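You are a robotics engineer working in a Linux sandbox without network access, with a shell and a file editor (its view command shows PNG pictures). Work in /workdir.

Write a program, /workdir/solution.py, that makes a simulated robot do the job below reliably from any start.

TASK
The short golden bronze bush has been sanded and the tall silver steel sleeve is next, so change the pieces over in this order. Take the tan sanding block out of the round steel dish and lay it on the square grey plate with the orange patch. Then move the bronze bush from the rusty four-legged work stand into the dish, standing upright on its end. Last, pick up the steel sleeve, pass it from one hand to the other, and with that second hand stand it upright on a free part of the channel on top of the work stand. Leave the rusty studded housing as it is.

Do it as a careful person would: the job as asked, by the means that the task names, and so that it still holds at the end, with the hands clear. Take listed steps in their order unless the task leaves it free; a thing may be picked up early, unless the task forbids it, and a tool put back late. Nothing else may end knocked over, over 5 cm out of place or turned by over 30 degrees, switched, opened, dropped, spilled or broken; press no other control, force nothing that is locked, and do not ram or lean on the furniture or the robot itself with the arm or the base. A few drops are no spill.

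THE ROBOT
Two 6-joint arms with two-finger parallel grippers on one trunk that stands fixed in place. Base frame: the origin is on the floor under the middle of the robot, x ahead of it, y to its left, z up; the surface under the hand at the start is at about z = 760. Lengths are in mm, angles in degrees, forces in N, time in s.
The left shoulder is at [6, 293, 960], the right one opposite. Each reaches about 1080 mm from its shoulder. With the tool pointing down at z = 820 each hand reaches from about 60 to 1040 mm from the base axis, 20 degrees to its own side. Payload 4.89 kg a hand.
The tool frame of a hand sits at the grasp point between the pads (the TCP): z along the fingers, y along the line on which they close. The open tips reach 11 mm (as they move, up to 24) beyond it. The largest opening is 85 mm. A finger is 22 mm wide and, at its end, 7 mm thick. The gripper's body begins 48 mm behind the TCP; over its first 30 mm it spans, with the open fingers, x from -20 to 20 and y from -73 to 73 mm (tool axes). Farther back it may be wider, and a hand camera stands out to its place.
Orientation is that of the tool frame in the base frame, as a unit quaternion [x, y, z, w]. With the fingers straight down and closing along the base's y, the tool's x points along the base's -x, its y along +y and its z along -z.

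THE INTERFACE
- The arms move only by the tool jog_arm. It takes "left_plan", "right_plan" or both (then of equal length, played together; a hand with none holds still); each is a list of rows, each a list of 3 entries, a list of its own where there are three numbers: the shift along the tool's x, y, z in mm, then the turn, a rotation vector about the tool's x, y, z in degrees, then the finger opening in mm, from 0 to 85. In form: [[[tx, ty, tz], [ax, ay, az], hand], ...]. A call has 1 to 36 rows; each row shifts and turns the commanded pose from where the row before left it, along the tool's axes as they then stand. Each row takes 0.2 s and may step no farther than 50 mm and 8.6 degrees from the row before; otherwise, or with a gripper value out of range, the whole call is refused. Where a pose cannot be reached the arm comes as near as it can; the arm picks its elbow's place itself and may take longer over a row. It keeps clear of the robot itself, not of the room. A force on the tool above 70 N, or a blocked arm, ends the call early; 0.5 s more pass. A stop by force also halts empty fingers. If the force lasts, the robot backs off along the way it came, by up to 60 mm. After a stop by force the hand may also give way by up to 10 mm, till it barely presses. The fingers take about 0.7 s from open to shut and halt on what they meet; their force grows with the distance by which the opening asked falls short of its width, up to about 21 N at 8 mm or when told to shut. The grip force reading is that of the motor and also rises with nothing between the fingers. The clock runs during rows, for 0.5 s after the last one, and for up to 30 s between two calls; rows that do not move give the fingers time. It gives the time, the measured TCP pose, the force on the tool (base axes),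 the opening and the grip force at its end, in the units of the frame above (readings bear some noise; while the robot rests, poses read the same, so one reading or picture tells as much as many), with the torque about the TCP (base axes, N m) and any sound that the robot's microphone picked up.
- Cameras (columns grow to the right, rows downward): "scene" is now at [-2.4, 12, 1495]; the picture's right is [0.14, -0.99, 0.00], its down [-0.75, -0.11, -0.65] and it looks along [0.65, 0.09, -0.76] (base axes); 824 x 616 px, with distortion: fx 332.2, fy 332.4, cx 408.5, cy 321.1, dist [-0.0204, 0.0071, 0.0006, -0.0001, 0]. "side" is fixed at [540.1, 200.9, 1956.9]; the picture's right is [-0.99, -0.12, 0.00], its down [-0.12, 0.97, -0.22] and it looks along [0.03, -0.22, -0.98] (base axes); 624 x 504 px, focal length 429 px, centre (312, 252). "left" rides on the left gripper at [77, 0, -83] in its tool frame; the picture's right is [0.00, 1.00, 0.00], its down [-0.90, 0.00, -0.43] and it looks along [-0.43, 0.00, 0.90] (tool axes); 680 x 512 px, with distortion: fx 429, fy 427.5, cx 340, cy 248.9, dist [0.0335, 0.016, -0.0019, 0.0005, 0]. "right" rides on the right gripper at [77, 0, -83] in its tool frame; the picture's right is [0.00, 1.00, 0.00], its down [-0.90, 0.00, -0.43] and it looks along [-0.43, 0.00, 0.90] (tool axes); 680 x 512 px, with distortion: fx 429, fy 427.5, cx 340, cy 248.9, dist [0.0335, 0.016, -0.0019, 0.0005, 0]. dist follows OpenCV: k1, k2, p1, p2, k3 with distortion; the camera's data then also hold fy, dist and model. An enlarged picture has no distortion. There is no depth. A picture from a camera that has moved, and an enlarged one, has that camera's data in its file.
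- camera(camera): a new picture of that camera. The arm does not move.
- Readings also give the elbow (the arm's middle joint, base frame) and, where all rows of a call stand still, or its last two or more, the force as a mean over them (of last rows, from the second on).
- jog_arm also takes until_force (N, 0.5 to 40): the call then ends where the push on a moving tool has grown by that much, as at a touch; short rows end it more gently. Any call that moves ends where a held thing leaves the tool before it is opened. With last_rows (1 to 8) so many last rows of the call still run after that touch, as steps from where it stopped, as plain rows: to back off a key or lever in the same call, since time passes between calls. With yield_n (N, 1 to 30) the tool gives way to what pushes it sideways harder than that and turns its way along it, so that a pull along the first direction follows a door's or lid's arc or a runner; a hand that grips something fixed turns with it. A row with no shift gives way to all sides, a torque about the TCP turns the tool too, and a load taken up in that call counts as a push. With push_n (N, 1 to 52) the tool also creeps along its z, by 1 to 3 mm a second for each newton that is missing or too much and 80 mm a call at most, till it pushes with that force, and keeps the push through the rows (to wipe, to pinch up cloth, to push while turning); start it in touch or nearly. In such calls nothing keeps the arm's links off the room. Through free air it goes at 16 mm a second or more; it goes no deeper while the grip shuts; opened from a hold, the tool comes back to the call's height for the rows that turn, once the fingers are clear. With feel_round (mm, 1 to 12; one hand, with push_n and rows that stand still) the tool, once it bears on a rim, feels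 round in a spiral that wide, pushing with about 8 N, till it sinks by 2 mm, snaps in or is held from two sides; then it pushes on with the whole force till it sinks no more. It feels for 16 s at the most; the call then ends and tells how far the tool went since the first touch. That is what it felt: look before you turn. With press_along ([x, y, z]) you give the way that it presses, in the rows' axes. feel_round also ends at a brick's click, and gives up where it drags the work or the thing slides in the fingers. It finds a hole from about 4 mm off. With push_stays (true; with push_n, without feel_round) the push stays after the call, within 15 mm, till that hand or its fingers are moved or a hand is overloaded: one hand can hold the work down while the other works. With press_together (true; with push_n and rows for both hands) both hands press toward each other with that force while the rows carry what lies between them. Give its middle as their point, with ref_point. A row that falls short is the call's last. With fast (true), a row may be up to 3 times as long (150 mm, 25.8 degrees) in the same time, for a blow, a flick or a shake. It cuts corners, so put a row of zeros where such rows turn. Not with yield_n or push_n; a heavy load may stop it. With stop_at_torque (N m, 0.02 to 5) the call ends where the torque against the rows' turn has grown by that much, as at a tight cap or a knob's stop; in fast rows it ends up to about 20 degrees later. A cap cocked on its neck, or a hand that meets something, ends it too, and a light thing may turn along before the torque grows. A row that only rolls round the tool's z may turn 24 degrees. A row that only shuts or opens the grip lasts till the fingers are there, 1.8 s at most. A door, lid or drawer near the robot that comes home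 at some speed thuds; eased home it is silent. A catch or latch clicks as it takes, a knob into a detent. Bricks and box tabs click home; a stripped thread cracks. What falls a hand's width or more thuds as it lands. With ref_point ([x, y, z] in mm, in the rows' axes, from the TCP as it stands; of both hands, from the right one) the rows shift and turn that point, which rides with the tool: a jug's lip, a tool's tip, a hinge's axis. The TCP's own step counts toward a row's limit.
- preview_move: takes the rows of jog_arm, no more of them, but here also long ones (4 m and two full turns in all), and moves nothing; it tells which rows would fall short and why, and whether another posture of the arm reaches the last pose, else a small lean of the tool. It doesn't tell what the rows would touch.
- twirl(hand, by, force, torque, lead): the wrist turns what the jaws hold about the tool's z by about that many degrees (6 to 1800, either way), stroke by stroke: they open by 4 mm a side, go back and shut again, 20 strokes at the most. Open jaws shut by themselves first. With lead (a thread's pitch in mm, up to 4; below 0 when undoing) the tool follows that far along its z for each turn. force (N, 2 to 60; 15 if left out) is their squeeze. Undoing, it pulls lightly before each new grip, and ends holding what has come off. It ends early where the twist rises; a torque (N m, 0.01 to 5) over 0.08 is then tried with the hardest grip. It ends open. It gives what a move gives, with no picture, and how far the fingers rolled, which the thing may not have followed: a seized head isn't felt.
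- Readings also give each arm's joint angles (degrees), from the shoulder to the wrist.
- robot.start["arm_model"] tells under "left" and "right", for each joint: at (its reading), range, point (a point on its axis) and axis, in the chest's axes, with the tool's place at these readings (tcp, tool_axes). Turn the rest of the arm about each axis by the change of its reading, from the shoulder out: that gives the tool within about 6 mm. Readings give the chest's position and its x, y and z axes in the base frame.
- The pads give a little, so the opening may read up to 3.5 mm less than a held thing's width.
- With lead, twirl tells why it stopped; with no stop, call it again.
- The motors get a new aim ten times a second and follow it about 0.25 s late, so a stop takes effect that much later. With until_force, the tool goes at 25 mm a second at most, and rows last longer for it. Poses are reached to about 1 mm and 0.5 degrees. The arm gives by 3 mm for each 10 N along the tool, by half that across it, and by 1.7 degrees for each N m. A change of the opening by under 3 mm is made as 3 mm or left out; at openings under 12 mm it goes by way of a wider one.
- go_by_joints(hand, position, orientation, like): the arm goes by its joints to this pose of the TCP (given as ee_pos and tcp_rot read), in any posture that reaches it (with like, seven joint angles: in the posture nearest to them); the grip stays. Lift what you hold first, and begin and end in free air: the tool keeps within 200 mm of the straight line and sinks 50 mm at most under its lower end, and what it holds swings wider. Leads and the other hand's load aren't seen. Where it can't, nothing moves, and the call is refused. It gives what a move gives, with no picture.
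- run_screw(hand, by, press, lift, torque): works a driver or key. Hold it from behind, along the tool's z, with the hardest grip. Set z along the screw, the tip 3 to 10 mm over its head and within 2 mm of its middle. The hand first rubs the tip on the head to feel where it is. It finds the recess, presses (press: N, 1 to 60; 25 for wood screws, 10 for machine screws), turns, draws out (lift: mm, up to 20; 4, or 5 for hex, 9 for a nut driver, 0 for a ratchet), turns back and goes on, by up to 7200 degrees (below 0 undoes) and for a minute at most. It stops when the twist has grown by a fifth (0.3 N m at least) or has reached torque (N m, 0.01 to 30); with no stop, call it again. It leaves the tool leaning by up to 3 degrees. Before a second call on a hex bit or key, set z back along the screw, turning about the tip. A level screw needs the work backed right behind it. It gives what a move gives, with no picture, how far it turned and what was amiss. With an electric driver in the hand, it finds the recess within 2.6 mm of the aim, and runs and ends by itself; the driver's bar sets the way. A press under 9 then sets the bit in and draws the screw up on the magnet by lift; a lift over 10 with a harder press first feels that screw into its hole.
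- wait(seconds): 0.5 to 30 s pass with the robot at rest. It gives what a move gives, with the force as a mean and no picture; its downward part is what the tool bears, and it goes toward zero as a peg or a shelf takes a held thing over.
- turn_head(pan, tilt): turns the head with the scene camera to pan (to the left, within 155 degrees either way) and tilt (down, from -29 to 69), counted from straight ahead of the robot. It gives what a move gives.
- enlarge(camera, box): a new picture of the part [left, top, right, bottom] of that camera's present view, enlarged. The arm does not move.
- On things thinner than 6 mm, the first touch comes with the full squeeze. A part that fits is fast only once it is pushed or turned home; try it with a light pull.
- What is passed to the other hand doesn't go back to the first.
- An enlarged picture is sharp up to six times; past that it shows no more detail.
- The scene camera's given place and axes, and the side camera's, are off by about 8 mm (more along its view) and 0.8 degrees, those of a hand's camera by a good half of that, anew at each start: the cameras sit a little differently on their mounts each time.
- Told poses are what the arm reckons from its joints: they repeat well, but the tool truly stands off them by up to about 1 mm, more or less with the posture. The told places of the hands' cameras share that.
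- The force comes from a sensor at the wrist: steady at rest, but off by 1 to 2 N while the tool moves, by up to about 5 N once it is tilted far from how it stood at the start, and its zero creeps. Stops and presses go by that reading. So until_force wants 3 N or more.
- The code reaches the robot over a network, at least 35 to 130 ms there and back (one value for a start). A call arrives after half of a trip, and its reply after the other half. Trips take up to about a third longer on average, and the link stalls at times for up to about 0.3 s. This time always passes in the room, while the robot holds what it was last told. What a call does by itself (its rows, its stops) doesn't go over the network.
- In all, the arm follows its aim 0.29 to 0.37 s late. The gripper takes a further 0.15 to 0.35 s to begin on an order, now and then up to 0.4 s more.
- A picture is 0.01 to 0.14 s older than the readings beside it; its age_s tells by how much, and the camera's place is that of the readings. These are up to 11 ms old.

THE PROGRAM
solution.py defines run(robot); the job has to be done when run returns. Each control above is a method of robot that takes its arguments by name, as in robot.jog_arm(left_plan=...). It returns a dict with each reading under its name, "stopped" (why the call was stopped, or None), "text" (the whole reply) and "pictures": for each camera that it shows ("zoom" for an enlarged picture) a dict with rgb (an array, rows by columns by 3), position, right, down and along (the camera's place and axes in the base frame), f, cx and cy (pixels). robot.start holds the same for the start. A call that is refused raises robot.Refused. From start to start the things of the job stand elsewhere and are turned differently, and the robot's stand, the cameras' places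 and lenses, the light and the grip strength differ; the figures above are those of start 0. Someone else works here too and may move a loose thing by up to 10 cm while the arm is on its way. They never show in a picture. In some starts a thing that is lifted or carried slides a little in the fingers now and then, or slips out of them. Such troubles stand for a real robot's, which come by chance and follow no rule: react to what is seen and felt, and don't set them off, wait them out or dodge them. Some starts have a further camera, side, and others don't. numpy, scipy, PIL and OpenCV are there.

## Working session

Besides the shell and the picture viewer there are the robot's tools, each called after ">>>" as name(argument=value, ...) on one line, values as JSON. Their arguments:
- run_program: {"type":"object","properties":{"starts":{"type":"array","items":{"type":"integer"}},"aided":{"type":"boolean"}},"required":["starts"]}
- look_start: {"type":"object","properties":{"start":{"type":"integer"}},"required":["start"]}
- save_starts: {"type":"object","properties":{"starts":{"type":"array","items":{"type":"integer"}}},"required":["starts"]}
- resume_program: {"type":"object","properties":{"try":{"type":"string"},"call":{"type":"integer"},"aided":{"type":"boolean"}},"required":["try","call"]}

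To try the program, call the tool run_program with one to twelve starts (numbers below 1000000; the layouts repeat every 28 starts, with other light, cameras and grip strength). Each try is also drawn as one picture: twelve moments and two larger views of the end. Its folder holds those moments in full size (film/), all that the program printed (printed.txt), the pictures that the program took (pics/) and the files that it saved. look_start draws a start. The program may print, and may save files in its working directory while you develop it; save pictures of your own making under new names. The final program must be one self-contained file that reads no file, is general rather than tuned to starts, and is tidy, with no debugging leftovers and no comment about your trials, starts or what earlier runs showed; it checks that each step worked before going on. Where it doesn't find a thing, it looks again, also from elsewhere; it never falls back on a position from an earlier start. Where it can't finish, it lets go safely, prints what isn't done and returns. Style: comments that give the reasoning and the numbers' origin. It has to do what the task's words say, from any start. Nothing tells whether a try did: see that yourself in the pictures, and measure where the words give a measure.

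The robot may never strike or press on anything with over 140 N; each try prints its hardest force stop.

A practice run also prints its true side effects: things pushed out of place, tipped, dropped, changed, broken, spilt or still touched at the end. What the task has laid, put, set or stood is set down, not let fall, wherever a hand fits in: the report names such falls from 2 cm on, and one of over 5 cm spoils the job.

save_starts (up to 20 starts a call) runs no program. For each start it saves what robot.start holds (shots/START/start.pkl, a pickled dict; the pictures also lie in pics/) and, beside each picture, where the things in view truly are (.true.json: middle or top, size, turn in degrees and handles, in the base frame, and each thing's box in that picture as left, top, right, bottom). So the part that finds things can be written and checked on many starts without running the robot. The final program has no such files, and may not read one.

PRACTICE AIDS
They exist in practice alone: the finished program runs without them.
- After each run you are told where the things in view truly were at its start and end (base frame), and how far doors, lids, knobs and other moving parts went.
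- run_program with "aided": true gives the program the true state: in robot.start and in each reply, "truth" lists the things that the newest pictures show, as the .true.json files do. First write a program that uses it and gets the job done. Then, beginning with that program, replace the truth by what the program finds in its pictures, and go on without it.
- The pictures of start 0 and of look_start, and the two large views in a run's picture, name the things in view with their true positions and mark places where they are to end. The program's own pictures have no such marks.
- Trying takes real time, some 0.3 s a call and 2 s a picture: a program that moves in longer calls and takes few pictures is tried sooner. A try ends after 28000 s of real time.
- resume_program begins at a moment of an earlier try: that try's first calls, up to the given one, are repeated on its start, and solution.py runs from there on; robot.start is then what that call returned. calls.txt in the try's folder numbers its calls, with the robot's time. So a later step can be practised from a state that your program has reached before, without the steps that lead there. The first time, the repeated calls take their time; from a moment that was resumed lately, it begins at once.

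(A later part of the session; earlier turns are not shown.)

```bash
cd /workdir && cat src/c_shapes.py src/d_arm.py
```

```text
# ------------------------------------------------------------------------------------ things
# An outline is a list of points with the step to the next one. A skin is a list of points with
# the range of warmth to be seen there. A solid is a function that gives the distance from it.

def line(a, b, n):
    a, b = np.array(a, float), np.array(b, float)
    return np.c_[a + np.outer((np.arange(n) + 0.5) / n, b - a), np.tile((b - a) / n, (n, 1))]


def arc(radius, z, n, middle=0.0, half=np.pi, centre=(0, 0)):
    angle = middle + half * ((2 * np.arange(n) + 1) / n - 1)
    c, s, step = np.cos(angle), np.sin(angle), 2 * half * radius / n
    return np.c_[centre[0] + radius * c, centre[1] + radius * s, np.full(n, z), -step * s, step * c, np.zeros(n)]


def rectangle(x, y, z, corner=0):
    return np.vstack([line((s * x, corner - y, z), (s * x, y - corner, z), 10) for s in (-1, 1)]
                     + [line((corner - x, s * y, z), (x - corner, s * y, z), 10) for s in (-1, 1)])


def painted(points, warmth):
    return np.c_[points[:, :3], np.tile(warmth, (len(points), 1))]


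def box(*ranges):
    middle, half = np.mean(ranges, axis=1), np.ptp(ranges, axis=1) / 2

    def distance(points):
        out = np.abs(points - middle) - half
        return np.linalg.norm(np.maximum(out, 0), axis=1) + np.minimum(out.max(axis=1), 0)
    return distance


def ring(radii, heights):
    section = box(radii, heights)
    return lambda points: section(np.c_[np.hypot(points[:, 0], points[:, 1]), points[:, 2]])


class Shape:
    """A thing's looks and bulk. `bound` is a radius round it, `balls` fill one that is carried."""

    def __init__(self, name, bound, solids, edges=None, hues=None, balls=None):
        self.name, self.bound, self.solids = name, bound, solids
        self.edges, self.hues, self.balls = edges, hues, balls

    def outline(self, eye):
        return self.edges

    def skin(self, eye):
        return self.hues


class Tube(Shape):
    """A tube round the z axis; its outline depends on where it is seen from."""

    def __init__(self, name, radius, bore, length, side_hue, rim_hue):
        self.radius, self.bore, self.end = radius, bore, length / 2
        self.side_hue, self.rim_hue = side_hue, rim_hue
        balls = [(*p[:3], 9) for z in np.linspace(9 - self.end, self.end - 9, int(length / 25) + 1)
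                 for p in arc(radius - 9, z, 6)]
        super().__init__(name, np.hypot(radius, self.end), [ring((bore, radius), (-self.end, self.end))],
                         balls=np.array(balls))

    def outline(self, eye):
        near, facing = np.copysign(self.end, eye[2]), np.arctan2(eye[1], eye[0])
        half = np.arccos(self.radius / max(np.hypot(eye[0], eye[1]), self.radius))
        parts = [arc(self.radius, -near, 8, facing, half)]
        if abs(eye[2]) > self.end:
            parts += [arc(self.radius, near, 20), arc(self.bore, near, 16)]
        else:
            parts += [arc(self.radius, near, 12, facing, half)]
        for angle in (facing - half, facing + half):
            flank = self.radius * np.cos(angle), self.radius * np.sin(angle)
            parts.append(line((*flank, -near), (*flank, near), int(self.end / 5) + 3))
        return np.vstack(parts)

    def skin(self, eye):
        near, facing = np.copysign(self.end, eye[2]), np.arctan2(eye[1], eye[0])
        parts = [painted(arc(self.radius, k * near, 3, facing, 1.2), self.side_hue) for k in (-0.6, 0, 0.6)]
        if abs(eye[2]) > self.end + 0.3 * np.hypot(eye[0], eye[1]):
            parts.append(painted(arc((self.radius + self.bore) / 2, near, 8), self.rim_hue))
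        return np.vstack(parts)


# The sizes and hues are measured on the parts themselves. The bench's warmth is 0.3 to 0.45.
BRONZE, RUST, STEEL, CORK = (0.7, 1.7), (0.5, 1.7), (-0.2, 0.36), (0.45, 0.8)
BUSH = Tube("bronze bush", 24.5, 20, 50, side_hue=BRONZE, rim_hue=(0.45, 1.6))
SLEEVE = Tube("steel sleeve", 20, 10, 170, side_hue=(-0.2, 0.55), rim_hue=STEEL)  # mirrors the bench
BLOCK = Shape("sanding block", 65, [box((-55, 55), (-31, 31), (-15, 15))],
              edges=rectangle(54.5, 30.5, 14, 4), hues=painted(rectangle(42, 20, 15)[::3], CORK),
              balls=np.array(list(itertools.product(np.linspace(-45, 45, 6), (-21, 0, 21), (-5, 5), [10]))))
# The plate, the dish and the stand have their origin in the middle of the face that bears things.
PLATE = Shape("grey plate", 97, [box((-68, 68), (-68, 68), (-14, 0))],
              edges=np.vstack([rectangle(68, 68, 0, 12)]
                              + [arc(4, 0, 8, centre=hole) for hole in itertools.product((-55.5, 55.5), repeat=2)]),
              hues=np.vstack([painted(arc(60, 0, 12), (-0.2, 0.24)), painted(arc(15, 0, 6), RUST)]))
DISH = Shape("steel dish", 83, [ring((-66, 66), (-14, 0)), ring((63, 71), (-8, 14)), ring((69, 77), (12, 29))],
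             edges=arc(75, 28, 48), hues=painted(arc(62, 16, 16), STEEL))
# The stand's x runs across the channel, from its low wall to its high one.
STAND = Shape("work stand", 300,
              [box((-56, -45), (-128, 128), (-5, 44)), box((-55, 55), (-128, 128), (-5, 0)),
               box((51, 60), (-128, 128), (-5, 28)), box((56, 68), (-128, 128), (25, 61)),
               box((-119, 152), (-145, 138), (-33, -5))]
              + [box(x, y, (-205, -5)) for x in ((-119, -88), (121, 152)) for y in ((-145, -113), (107, 138))],
              edges=np.vstack([line((-116, -140, -6), (-117, 137, -6), 16), line((-116, -100, -32), (-117, 100, -32), 12),
                               line((-89, -110, -5), (-89, 110, -5), 14), line((-118, 137, -7), (152, 139, -6), 16),
                               line((-118, -144, -4), (-50, -144, -4), 5), line((-49, -126, 43), (-49, 127, 43), 16),
                               line((-55, -126, -5), (-56, 127, -5), 16), line((63, 20, 60), (64, 128, 60), 8),
                               line((-55, 127, -5), (-49, 127, 43), 4), line((-55, -128, -5), (-47, -126, 43), 4),
                               line((53, 128, 0), (62, 128, 58), 4), line((-118, 134, -35), (-115, 134, -205), 10),
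                               line((-118, 107, -35), (-116, 107, -205), 10),
                               line((-114, -141, -35), (-114, -141, -205), 10)]),
              hues=painted(np.vstack([line((-52, -110, 20), (-52, 110, 20), 8),
                                      line((-103, -120, -5), (-103, 120, -5), 8)]), RUST))
# The housing has its origin in its top flange; the second solid covers the studs.
HOUSING = Shape("studded housing", 80, [ring((-55, 55), (-54, 1)), ring((-44, 44), (0, 22))],
                edges=arc(52, 0, 40), hues=painted(arc(45, 0, 12), (0.3, 1.7)))
PLATE_TOP, DISH_FLOOR, CHANNEL_FLOOR = BENCH + 14, BENCH + 14, BENCH + 205
HOUSING_TOP, HOUSING_LEAN = 72, 24   # it is wider than the channel and lies aslant on one wall
CHANNEL_END = 127


class Thing:
    """A shape in a place, with the score that the pictures gave it there."""

    def __init__(self, shape, centre, axes, score=0.0):
        self.shape, self.centre, self.axes, self.score = shape, np.array(centre, float), axes, score

    def local(self, points):
        return (points - self.centre) @ self.axes

    def placed(self, points):
        return self.centre + points @ self.axes.T

    def shifted(self, shift, score=0.0):
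        return Thing(self.shape, self.centre + shift, self.axes, score)

    def lean(self):
        """The angle from upright, whichever end is up."""
        return np.degrees(np.arccos(min(1.0, abs(self.axes[2, 2]))))

    def balls(self):
        return np.c_[self.placed(self.shape.balls[:, :3]), self.shape.balls[:, 3]]

    def foot(self):
        """The height of a carried shape's lowest point."""
        rise = np.abs(self.axes[2])
        if isinstance(self.shape, Tube):
            return self.centre[2] - self.shape.end * rise[2] - self.shape.radius * np.hypot(*rise[:2])
        return self.centre[2] - rise @ (self.shape.balls[-1, :3] + self.shape.balls[-1, 3])

    def resting(self, spot):
        """The thing as it is turned, with its foot on that spot."""
        return self.shifted(spot - (*self.centre[:2], self.foot()))

    def distance(self, points):
        """From each point to the thing; beyond 120 mm a lower bound will do."""
        local = self.local(points)
        result = np.sqrt(np.einsum("ij,ij->i", local, local)) - self.shape.bound
        near = result < 120
        result[near] = np.min([solid(local[near]) for solid in self.shape.solids], axis=0)
        return result

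    def in_sight(self, views):
        return sum(view.evidence(self, np.zeros((1, 3)), 3.0)[1, 0] for view in views)

    def scores(self, views, grain, shifts=np.zeros((1, 3)), doubt=0.05):
        """The share of the outline on edges, lessened by wrong hues and where little is in sight."""
        on_edge, outline, on_hue, skin = np.sum([view.evidence(self, shifts, grain) for view in views], axis=0)
        return on_edge / np.maximum(outline + doubt, 0.5) * (0.25 + 0.75 * (on_hue + 0.05) / (skin + 0.05))


def search(views, seeds, shifts, grain, keep=1):
    """The best distinct places among all shifts of all seeds."""
    hits = []
    for seed in seeds:
        scores = seed.scores(views, grain, shifts, doubt=0.4)
        hits.append(seed.shifted(shifts[scores.argmax()], scores.max()))
    kept = []
    for hit in sorted(hits, key=lambda hit: -hit.score):
        if len(kept) < keep and all(np.linalg.norm(hit.centre - other.centre) > 15
                                    or np.abs(hit.axes - other.axes).max() > 0.4 for other in kept):
            kept.append(hit)
    return kept


def fit(views, thing, slides=(EAST, NORTH), spins=(), grains=(3.0, 1.0)):
    """Refines a place, by shifts along `slides` and turns about `spins`, from coarse to fine."""
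    slides, spins = np.reshape(slides, (-1, 3)), np.reshape(spins, (-1, 3))

    def moved(x):
        turn = Rotation.from_rotvec(x[len(slides):] @ spins / thing.shape.bound)  # x is mm at its edge
        return Thing(thing.shape, thing.centre + x[:len(slides)] @ slides, turn.as_matrix() @ thing.axes)

    x = np.zeros(len(slides) + len(spins))
    corners = np.vstack([np.eye(len(x)), np.full(len(x), -1 / len(x))])
    for grain in grains:
        x = minimize(lambda x: -moved(x).scores(views, grain)[0], x, method="Nelder-Mead",
                     options=dict(initial_simplex=x + 0.7 * grain * corners, xatol=grain / 8, fatol=1,
                                  maxfev=50 * len(x))).x
    best = moved(x)
    best.score = best.scores(views, 2.0)[0]
    return best


# -------------------------------------------------------------------------------------- arms

CAMERA_AT, CAMERA_AIM = np.array([77.0, 0, -83]), np.array([-0.43, 0, 0.90])  # in the tool's axes


def tool_axes(poses):
    heading, tilt = np.radians(poses[..., 3]), np.radians(poses[..., 4])
    z = np.stack([np.sin(tilt) * np.cos(heading), np.sin(tilt) * np.sin(heading), -np.cos(tilt)], -1)
    y = np.stack([-np.sin(heading), np.cos(heading), 0 * heading], -1)
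    return np.stack([np.cross(y, z), y, z], -1)


def pose_of(position, axes):
    heading = bearing(axes[:, 1]) - 90
    return np.r_[position, heading, np.degrees(np.arctan2(axes[:, 2] @ turned(heading)[:, 0], -axes[2, 2]))]


def poses_at(point, inside, headings, tilts):
    """Poses of all headings and tilts that have the point at `inside` in the tool's axes."""
    poses = np.array([(*point, heading, tilt) for heading in headings for tilt in tilts], float)
    poses[:, :3] -= tool_axes(poses) @ inside
    return poses


def backed(poses, distance):
    return np.concatenate([poses[..., :3] - distance * tool_axes(poses)[..., 2], poses[..., 3:]], -1)


def raised(poses, height):
    return poses + (0, 0, height, 0, 0)


def gripper_balls(opening, closed):
    """Balls that fill the gripper, with the fingers as long as they get at the opening `closed`."""
    h = opening / 2
    tip = np.sqrt(57.15 ** 2 - (closed / 2 - 4.7) ** 2) - 31.9  # they swing on 57 mm links: 11 to 25 mm
    balls = [(0, 0, -68, 20), (0, 0, -105, 38), (0, 0, -135, 40), (0, 0, -165, 42), (0, 0, -200, 44),
             (77, 0, -90, 26), (48, 0, -112, 16)]  # the body and the camera
    for side in (-1, 1):
        balls += [(x, side * (h + 3.5), tip - back, 4) for x in (-7, 0, 7) for back in (4, 12, 21, 31)]
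        balls += [(0, side * (h + 8), tip - back, 8) for back in (20, 32)]
        balls += [(0, side * y, z, 13) for y, z in ((h + 11, tip - 44), (h + 20, tip - 54),
                                                    (h / 2 + 40, tip / 2 - 70), (60, -87))]
        balls += [(x, side * y, z, 10) for x in (-10, 10) for y, z in ((h / 2 + 12, -58), (12, -60), (35, -80))]
    return np.array(balls, float)


class Arm:
    """One arm: its model, its moves and what it holds (`load`, a Thing in the tool's axes)."""

    def __init__(self, robot, readings, name):
        self.robot, self.readings, self.name = robot, readings, name
        self.side = 1 if name == "left" else -1
        self.base = np.array([60.0, 420 * self.side, 960])  # as the links below: from arm_model
        self.opening, self.load, self.load_width = WIDEST, None, 0.0

    def frame(self):
        return (np.array(self.readings[self.name + "_ee_pos"], float),
                Rotation.from_quat(self.readings[self.name + "_tcp_rot"]).as_matrix())

    def pose(self):
        return self.unwound(pose_of(*self.frame()))

    def width(self):
        return float(np.clip(self.readings[self.name + "_gripper_width"], 0, WIDEST))

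    def held(self):
        position, axes = self.frame()
        return Thing(self.load.shape, position + axes @ self.load.centre, axes @ self.load.axes)

    def hold(self, thing):
        position, axes = self.frame()
        self.load = Thing(thing.shape, (thing.centre - position) @ axes, axes.T @ thing.axes)

    def joints(self, poses):
        """The arm's bearing, its joints from the wrist to the shoulder, and the slack: about how
        many mm the tool is from the end of the reach, a joint's stop or a locked wrist."""
        axes = tool_axes(poses)
        wrist = poses[..., :3] - 242 * axes[..., 2]
        out = wrist - self.base
        angle = np.radians(bearing(out)) + self.side * np.arcsin(
            133.3 / np.maximum(np.hypot(out[..., 0], out[..., 1]), 134))
        across = np.stack([-np.sin(angle), np.cos(angle), 0 * angle], -1)
        link = unit(np.cross(axes[..., 2], across))
        knuckle = wrist - 99.7 * link
        end = knuckle + 133.3 * self.side * across
        span = np.linalg.norm(end - self.base, axis=-1, keepdims=True)
        way = (end - self.base) / span
        forward = np.clip((span ** 2 + 425 ** 2 - 392.2 ** 2) / (2 * span), -425, 425)
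        elbow = self.base + forward * way + np.sqrt(425 ** 2 - forward ** 2) * np.cross(way, across)
        sideways = np.degrees(np.arcsin(np.clip((axes[..., 2] * across).sum(-1), -1, 1)))
        roll = np.degrees(np.arccos(np.clip(-(link * axes[..., 0]).sum(-1), -1, 1)))
        slack = np.min([805 - span[..., 0], span[..., 0] - 250, 3 * (70 - np.abs(sideways)),
                        3 * (168 - roll), wrist[..., 0] - 170], axis=0)
        inward = -138 * self.side * across
        return np.degrees(angle), (wrist, knuckle, end, elbow, elbow + inward, self.base + inward), slack

    def unwound(self, pose):
        """The heading counted so that turning to it doesn't pass the wrist's stop."""
        ahead = self.joints(pose)[0]
        return np.r_[pose[:3], ahead + wrapped(pose[3] - ahead), pose[4]]

    def balls(self, poses, own, whole=False):
        """The balls `own` (in the tool's axes) and those of the wrist and forearm, at each pose."""
        joints = self.joints(poses)[1]
        links = [(0, 2, 50), (1, 3, 50), (2, 8 if whole else 4, 45)] + [(3, 3, 62), (4, 8, 58)] * whole
        limb = [(joints[k] + (joints[k + 1] - joints[k]) * i / n, r) for k, n, r in links for i in range(n)]
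        centres = np.concatenate([poses[..., None, :3] + own[:, :3] @ np.swapaxes(tool_axes(poses), -1, -2),
                                  np.stack([centre for centre, _ in limb], -2)], -2)
        radii = np.broadcast_to(np.r_[own[:, 3], [r for _, r in limb]], centres.shape[:-1])
        return np.concatenate([centres, radii[..., None]], -1)

    def body(self):
        return self.balls(self.pose(), gripper_balls(self.width(), self.width()), whole=True)

    def jog(self, rows, **options):
        """Plays rows. Returns whether a touch ended them; a lost load is a Setback."""
        for first in range(0, len(rows), 36):
            reply = self.robot.jog_arm(**{self.name + "_plan": rows[first:first + 36]}, **options)
            self.readings.update(reply)
            why = reply["stopped"] or ""
            if self.load and ("left the tool" in why or self.width() < self.load_width - 3):
                raise Slipped(self)
            if why:
                return True
        return False

    def follow(self, poses, **options):
        """Goes through the poses, a row each. Returns whether a touch ended the move."""
        position, axes = self.frame()
        rows = []
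        for pose in poses:
            shift, turn = pose[:3] - position, Rotation.from_matrix(axes.T @ tool_axes(pose))
            parts = int(max(np.linalg.norm(shift) / 48, np.degrees(turn.magnitude()) / 8.3)) + 1
            part = Rotation.from_rotvec(turn.as_rotvec() / parts)
            for _ in range(parts):
                rows.append([(shift / parts @ axes).tolist(), part.as_rotvec(degrees=True).tolist(), self.opening])
                axes = axes @ part.as_matrix()
            position = pose[:3]
        if self.jog(rows, **options):
            return True
        reached, turned_to = self.frame()
        if np.linalg.norm(reached - position) > 8 or np.abs(turned_to - axes).max() > 0.08:
            raise Setback(f"the {self.name} hand fell short of its aim")
        return False

    def go(self, pose, step, **options):
        """A straight move in rows of `step` mm; a degree counts as 4 mm, as it does at the wrist."""
        start = self.pose()
        way = self.unwound(pose) - start
        rows = int(max(np.linalg.norm(way[:3]), 4 * np.abs(way[3:]).max()) / step) + 1
        return self.follow(start + np.outer(np.arange(1, rows + 1) / rows, way), **options)

    def fingers(self, opening):
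        self.opening = float(opening)
        self.jog([[[0, 0, 0], [0, 0, 0], self.opening]] * 2)


class Slipped(Setback):
    def __init__(self, arm):
        super().__init__(f"the {arm.load.shape.name} slipped out of the {arm.name} hand")
        self.arm = arm
```

```bash
cd /workdir && cat src/e_room.py
```

```text
# ---------------------------------------------------------------------------------- planning

BARRED = 1e4       # the cost of what can't be done
RUN_UP = 110       # a hand comes to a thing, and leaves it, along its fingers by this much
ALL_WAYS = np.arange(-180, 180, 10)

# `load` is the thing in the tool's axes, `width` what the fingers will close on.
Grip = namedtuple("Grip", "cost arm pose opening width load")
# Where a thing is to go: what bears it (None for the bench), and how high its foot comes in.
Place = namedtuple("Place", "support spot hover")


def crowding(gaps):
    """The cost of the gaps to the obstacles (last axis). The model is good to about 2 mm, so the
    cost is steep under 10 mm, with a long tail that keeps the hands off things where they can be."""
    gaps = np.maximum(gaps, -5)
    return (100 * np.exp(-gaps / 5) + 4 * np.exp(-gaps / 30)).sum(-1) + BARRED * (gaps.min(-1) < 1)


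def strain(arm, poses):
    """The cost of an awkward posture, and of a forearm that swings out past the surveyed bench."""
    _, joints, slack = arm.joints(poses)
    return (30 * np.exp(-np.maximum(slack, 0) / 25) + BARRED * (slack < 0)
            + 0.15 * np.maximum(np.abs(joints[2][..., 1]) - 480, 0))


def upright_tilt(load):
    """The tilt at which the hand holds its load upright; None for a tube held by its ends."""
    x, y, z = load.axes[:, 2]
    return None if abs(y) > 0.7 else wrapped(2 * np.degrees(np.arctan2(x, z))) / 2


class Room:
    """What is known of the bench, and the choice of grips and routes in it."""

    CELL = 5.0

    def __init__(self, arms):
        self.arms, self.things, self.failed = arms, {}, []
        self.clutter = self.bare = None

    def map_clutter(self, views):
        """Maps the distance from all else that is on the bench, and from its edges."""
        heights = height_map(views, self.CELL / 2)[::2, ::2].T
        cells = np.argwhere(np.ones(heights.shape)) * self.CELL + AREA[:2]
        known = np.any([thing.distance(np.insert(cells, 2, thing.centre[2] - 10, axis=1)) < 30
                        for thing in self.things.values()], axis=0).reshape(heights.shape)
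        tops = ndimage.grey_opening(np.where(known, 0, np.nan_to_num(heights)), 3)  # drops stray matches
        tops = ndimage.grey_closing(tops, 5)  # fills in what has no texture
        filled = (np.arange(0, 300, self.CELL) <= tops[..., None]) & (tops[..., None] > 10)
        filled[0, 0, 0] = True  # a distance needs something to count from
        self.clutter = ndimage.distance_transform_edt(~filled, sampling=self.CELL).astype(np.float32)
        bench = ndimage.binary_fill_holes(ndimage.binary_closing((heights <= 10) | known, iterations=3))
        self.bare = ndimage.distance_transform_edt(bench & (tops <= 10), sampling=self.CELL)

    def lookup(self, grid, points):
        cells = np.rint((points - (*AREA[:2], BENCH))[..., :grid.ndim] / self.CELL).astype(int)
        return grid[tuple(np.moveaxis(np.clip(cells, 0, np.array(grid.shape) - 1), -1, 0))]

    def gaps(self, balls, arm=None, without=()):
        """The gap between each set of balls and each obstacle: the bench first, then the clutter,
        the things but those `without`, and the arm other than `arm`."""
        points, radii = balls[..., :3].reshape(-1, 3), balls[..., 3]
        distances = [points[:, 2] - BENCH + 4]  # heights are surer than the rest
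        if self.clutter is not None:
            distances.append(self.lookup(self.clutter, points))
        distances += [thing.distance(points) for shape, thing in self.things.items() if shape not in without]
        for other in self.arms:
            if arm and other is not arm:
                body = other.body()
                near = ((points > body[:, :3].min(0) - 150) & (points < body[:, :3].max(0) + 150)).all(1)
                distances.append(np.full(len(points), 150.0))
                distances[-1][near] = (cdist(points[near], body[:, :3]) - body[:, 3]).min(1)
        return np.stack([(d.reshape(radii.shape) - radii).min(-1) for d in distances], -1)

    def cost(self, arm, poses, own, lift=0, without=(), alone=False):
        """The cost of coming to each pose along the fingers and, with `lift`, from above."""
        ways = [backed(poses, k * RUN_UP) for k in (0, 0.1, 0.25, 0.5, 1)]
        ways += [raised(poses, k * lift) for k in (0.3, 1) if lift]
        cost = strain(arm, np.array(ways)).max(0)
        able = cost < BARRED
        if able.any():
            gaps = self.gaps(arm.balls(np.array(ways)[:, able], own), None if alone else arm, without)
            cost[able] += crowding(gaps.min(0))
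        for pose in self.failed:  # what has failed once is tried another way, if there is one
            cost += 60 * np.exp(-((wrapped(poses - pose) / (30, 30, 30, 15, 15)) ** 2).sum(-1))
        return cost

    def grips(self, arm, thing, height, tilt):
        """All grips of a thing, the best first. A standing tube is best held `height` above its
        middle; `tilt` is the best tilt of the hand once the thing is upright."""
        shape, axis = thing.shape, thing.axes[:, 2] * np.copysign(1, thing.axes[2, 2])
        tilts = np.arange(-75, 76, 5)
        # A family is: point, the same in the tool's axes, headings, width, openings, surcharge.
        if shape is BLOCK:  # across its width, with the tips 6 mm short of its underside
            families = [(thing.centre, (0, 0, 10), bearing(thing.axes[:, 0]) + np.array([0, 180]), 62, (78, 85), 0)]
        elif thing.lean() < 6:
            width, point = 2 * shape.radius, thing.centre + height * axis
            families = [(point, (0, 0, 8), ALL_WAYS, width, (width + 16, width + 26, WIDEST), 0)]
            if shape is BUSH:  # by its wall, a finger in the bore, where there is no room round it
                wall, point = (shape.radius + shape.bore) / 2, thing.centre + (shape.end - 8) * axis
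                families += [(point, (0, side * wall, 16), ALL_WAYS, 4.5, (22,), 25) for side in (-1, 1)]
        else:  # by its middle, so that it doesn't swing; the tips stay 5 mm off what it lies on
            width, along = 2 * shape.radius, bearing(axis) + np.array([0, 180])
            families = [(thing.centre, (0, 0, 11), along, width, (width + 16, width + 26, WIDEST), 0)]
            if shape is BUSH and thing.lean() > 75:  # by its ends, only to bring it into the open
                families += [(thing.centre + 6 * UP, (0, 0, 8), along + 90, 2 * shape.end, (66, 80), 0)]
        grips = []
        for point, inside, headings, width, openings, surcharge in families:
            poses = poses_at(point, np.array(inside, float), headings, tilts)
            for opening in openings:
                costs = self.cost(arm, poses, gripper_balls(opening, width), lift=40)
                for pose, cost in zip(poses[costs < BARRED], costs[costs < BARRED]):
                    axes = tool_axes(pose)
                    load = Thing(shape, (thing.centre - pose[:3]) @ axes, axes.T @ thing.axes)
                    final = upright_tilt(load)
                    cost += surcharge + 0.3 * abs((pose[4] if final is None else final) - tilt)
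                    cost += 0.03 * abs(arm.unwound(pose)[3] - arm.joints(pose)[0])
                    grips.append(Grip(cost, arm, pose, opening, width, load))
        return sorted(grips, key=lambda grip: grip.cost)

    def poses_for(self, grip, spot, headings):
        """Poses that put the load's foot on the spot: upright, unless it is held by its ends."""
        tilt = upright_tilt(grip.load)
        tilt = grip.pose[4] if tilt is None else tilt
        standing = Thing(grip.load.shape, spot, tool_axes(np.r_[spot, 0, tilt]) @ grip.load.axes).resting(spot)
        return poses_at(standing.centre, grip.load.centre, headings, [tilt])

    def setting(self, grip, place):
        """The cost and the pose of the best way to set a load down there and let it go."""
        poses = self.poses_for(grip, place.spot, ALL_WAYS)
        costs = self.cost(grip.arm, poses, gripper_balls(grip.opening, grip.width), lift=place.hover,
                          without=[grip.load.shape], alone=True)
        costs += 0.03 * np.abs([grip.arm.unwound(pose)[3] - grip.arm.unwound(grip.pose)[3] for pose in poses])
        return costs.min(), poses[costs.argmin()]

    def open_spots(self, shape):
        """Spots on the bench within the reach of both hands, and the risk of each: what falls
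        there may roll to an edge or against another thing."""
        spots = square(300, 40) * (0.6, 1.1, 0) + (590, 60, BENCH)
        room = np.min([self.lookup(self.bare, spots)]
                      + [thing.distance(spots + 10 * UP) for other, thing in self.things.items()
                         if other is not shape], axis=0)
        spots, room = spots[room > 45], room[room > 45]
        return spots, 100 * np.exp(-room / 60)

    def spare_place(self, thing):
        spots, risks = self.open_spots(thing.shape)
        if not len(spots):
            raise Stuck("no part of the bench is free")
        return Place(None, spots[np.argmin(risks + 0.05 * np.linalg.norm(spots - thing.centre, axis=1))], 25)

    def meeting(self, grip, taker, tilt, drop, goal):
        """The cost and the giver's pose of the best hand-over on the way to the goal. The taker
        comes at `tilt` from 150 degrees round, `drop` lower: that leaves 15 mm between the hands."""
        spots, costs = self.open_spots(SLEEVE)
        costs = costs + 0.06 * (np.linalg.norm(spots - grip.pose[:3], axis=1) + np.linalg.norm(spots - goal, axis=1))
        best = BARRED, None
        for k in np.argsort(costs)[:40]:
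            gives = self.poses_for(grip, spots[k] + 45 * UP, np.arange(-180, 180, 15))
            takes = np.vstack([poses_at(pose[:3] - drop * UP, np.zeros(3), [pose[3] + 150 * grip.arm.side], [tilt])
                               for pose in gives])
            total = costs[k] + sum(self.cost(arm, poses, gripper_balls(WIDEST, grip.width), without=[SLEEVE], alone=True)
                                   for arm, poses in ((grip.arm, gives), (taker, takes)))
            total += 0.1 * np.abs(wrapped(gives[:, 3] + 75 * grip.arm.side))  # each from its own side
            if total.min() < best[0]:
                best = total.min(), gives[total.argmin()]
        return best

    def route(self, arm, start, goal, own, load=None, cruise=0.0):
        """Poses, a row apart, from start to goal, slower where there is less room.

        An empty hand goes high, over anything that may have been moved. A load goes with its foot
        at `cruise` wherever it can, so that it has little way to fall, and round things rather
        than over them. Each of five bends in plan gets its best profile in height.
        """
        start, goal = arm.unwound(start), arm.unwound(goal)
        without = [load.shape] if load else []
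        levels = np.arange(BENCH + 10, 1320, 12.0)
        levels = np.unique(np.r_[levels[np.abs(levels[:, None] - (start[2], goal[2])).min(1) > 3], start[2], goal[2]])
        low, high = np.minimum(*np.indices((len(levels),) * 2)), np.maximum(*np.indices((len(levels),) * 2))
        way = goal - start
        share = np.r_[0, np.linspace(0, 1, int(max(np.linalg.norm(way[:2]), 3 * np.abs(way[3:]).max()) / 22) + 4), 1]
        best = np.inf, None
        for bend in (0, -70, 70, -150, 150):
            track = start + np.outer(share, way)
            track[:, :3] += np.outer(bend * np.sin(np.pi * share), turned(bearing(way))[:, 1])
            grid = np.repeat(track[:, None], len(levels), axis=1)
            grid[..., 2] = levels
            gap = self.gaps(arm.balls(grid, own), arm, without).min(-1)
            price = 1 + 300 * (gap < -4) + 300 * (arm.joints(grid)[2] < -6)
            if load:
                foot = grid[..., 2] + (tool_axes(track)[:, 2] @ load.balls()[:, :3].T - load.balls()[:, 3]).min(1)[:, None]
                price = price + (np.maximum(30 - gap, 0) / 5) ** 2 + np.maximum((foot - cruise) / 40, (cruise - foot) / 4)
                price += np.maximum(80 - self.lookup(self.bare, track[:, :3]), 0)[:, None] / 25
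            else:
                price = price + (np.maximum(60 - gap, 0) / 12) ** 2 + np.maximum(1020 - levels, 0) / 50
            total, origins = np.where(levels == start[2], 0, np.inf), []
            for k in range(1, len(track)):
                summed = np.r_[0, np.cumsum(price[k - 1] + price[k]) / 2]
                stride = np.hypot(np.linalg.norm((track[k] - track[k - 1]) * (1, 1, 0, 2, 2)), levels[high] - levels[low])
                through = total[:, None] + stride * (summed[high + 1] - summed[low]) / (high + 1 - low)
                origins.append(through.argmin(0))
                total = through.min(0)
            chosen = [int(np.argmax(levels == goal[2]))]
            if total[chosen[0]] < best[0]:
                for origin in origins[::-1]:
                    chosen.insert(0, origin[chosen[0]])
                best = total[chosen[-1]], grid[np.arange(len(track)), chosen]
            if bend == 0 and not load and (gap[np.arange(len(track)), chosen] > 40).all():
                break  # nothing is in the way
        return self.paced(arm, best[1], own, without, 28 if load else 45)

    def paced(self, arm, corners, own, without, longest):
        """Cuts a path into rows. The arm lags and so rounds corners by about a third of a row;
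        therefore no row is longer than the gap where it is."""
        marks = np.r_[0, np.cumsum(np.linalg.norm(np.diff(corners, axis=0) * (1, 1, 1, 5, 5), axis=1) + 1e-6)]
        fine = np.linspace(0, marks[-1], int(marks[-1] / 4) + 2)
        path = np.column_stack([np.interp(fine, marks, column) for column in corners.T])
        gap = self.gaps(arm.balls(path, own), arm, without).min(-1)
        if gap.min() < min(gap[0], gap[-1], 0) - 4:
            raise Setback(f"there is no clear way for the {arm.name} hand")
        rows = np.cumsum((fine[1] - fine[0]) / np.clip(ndimage.minimum_filter1d(gap, 5), 5, longest))
        ticks = np.linspace(rows[0], rows[-1], int(rows[-1] - rows[0]) + 2)[1:]
        return np.column_stack([np.interp(ticks, rows, column) for column in path.T])
```

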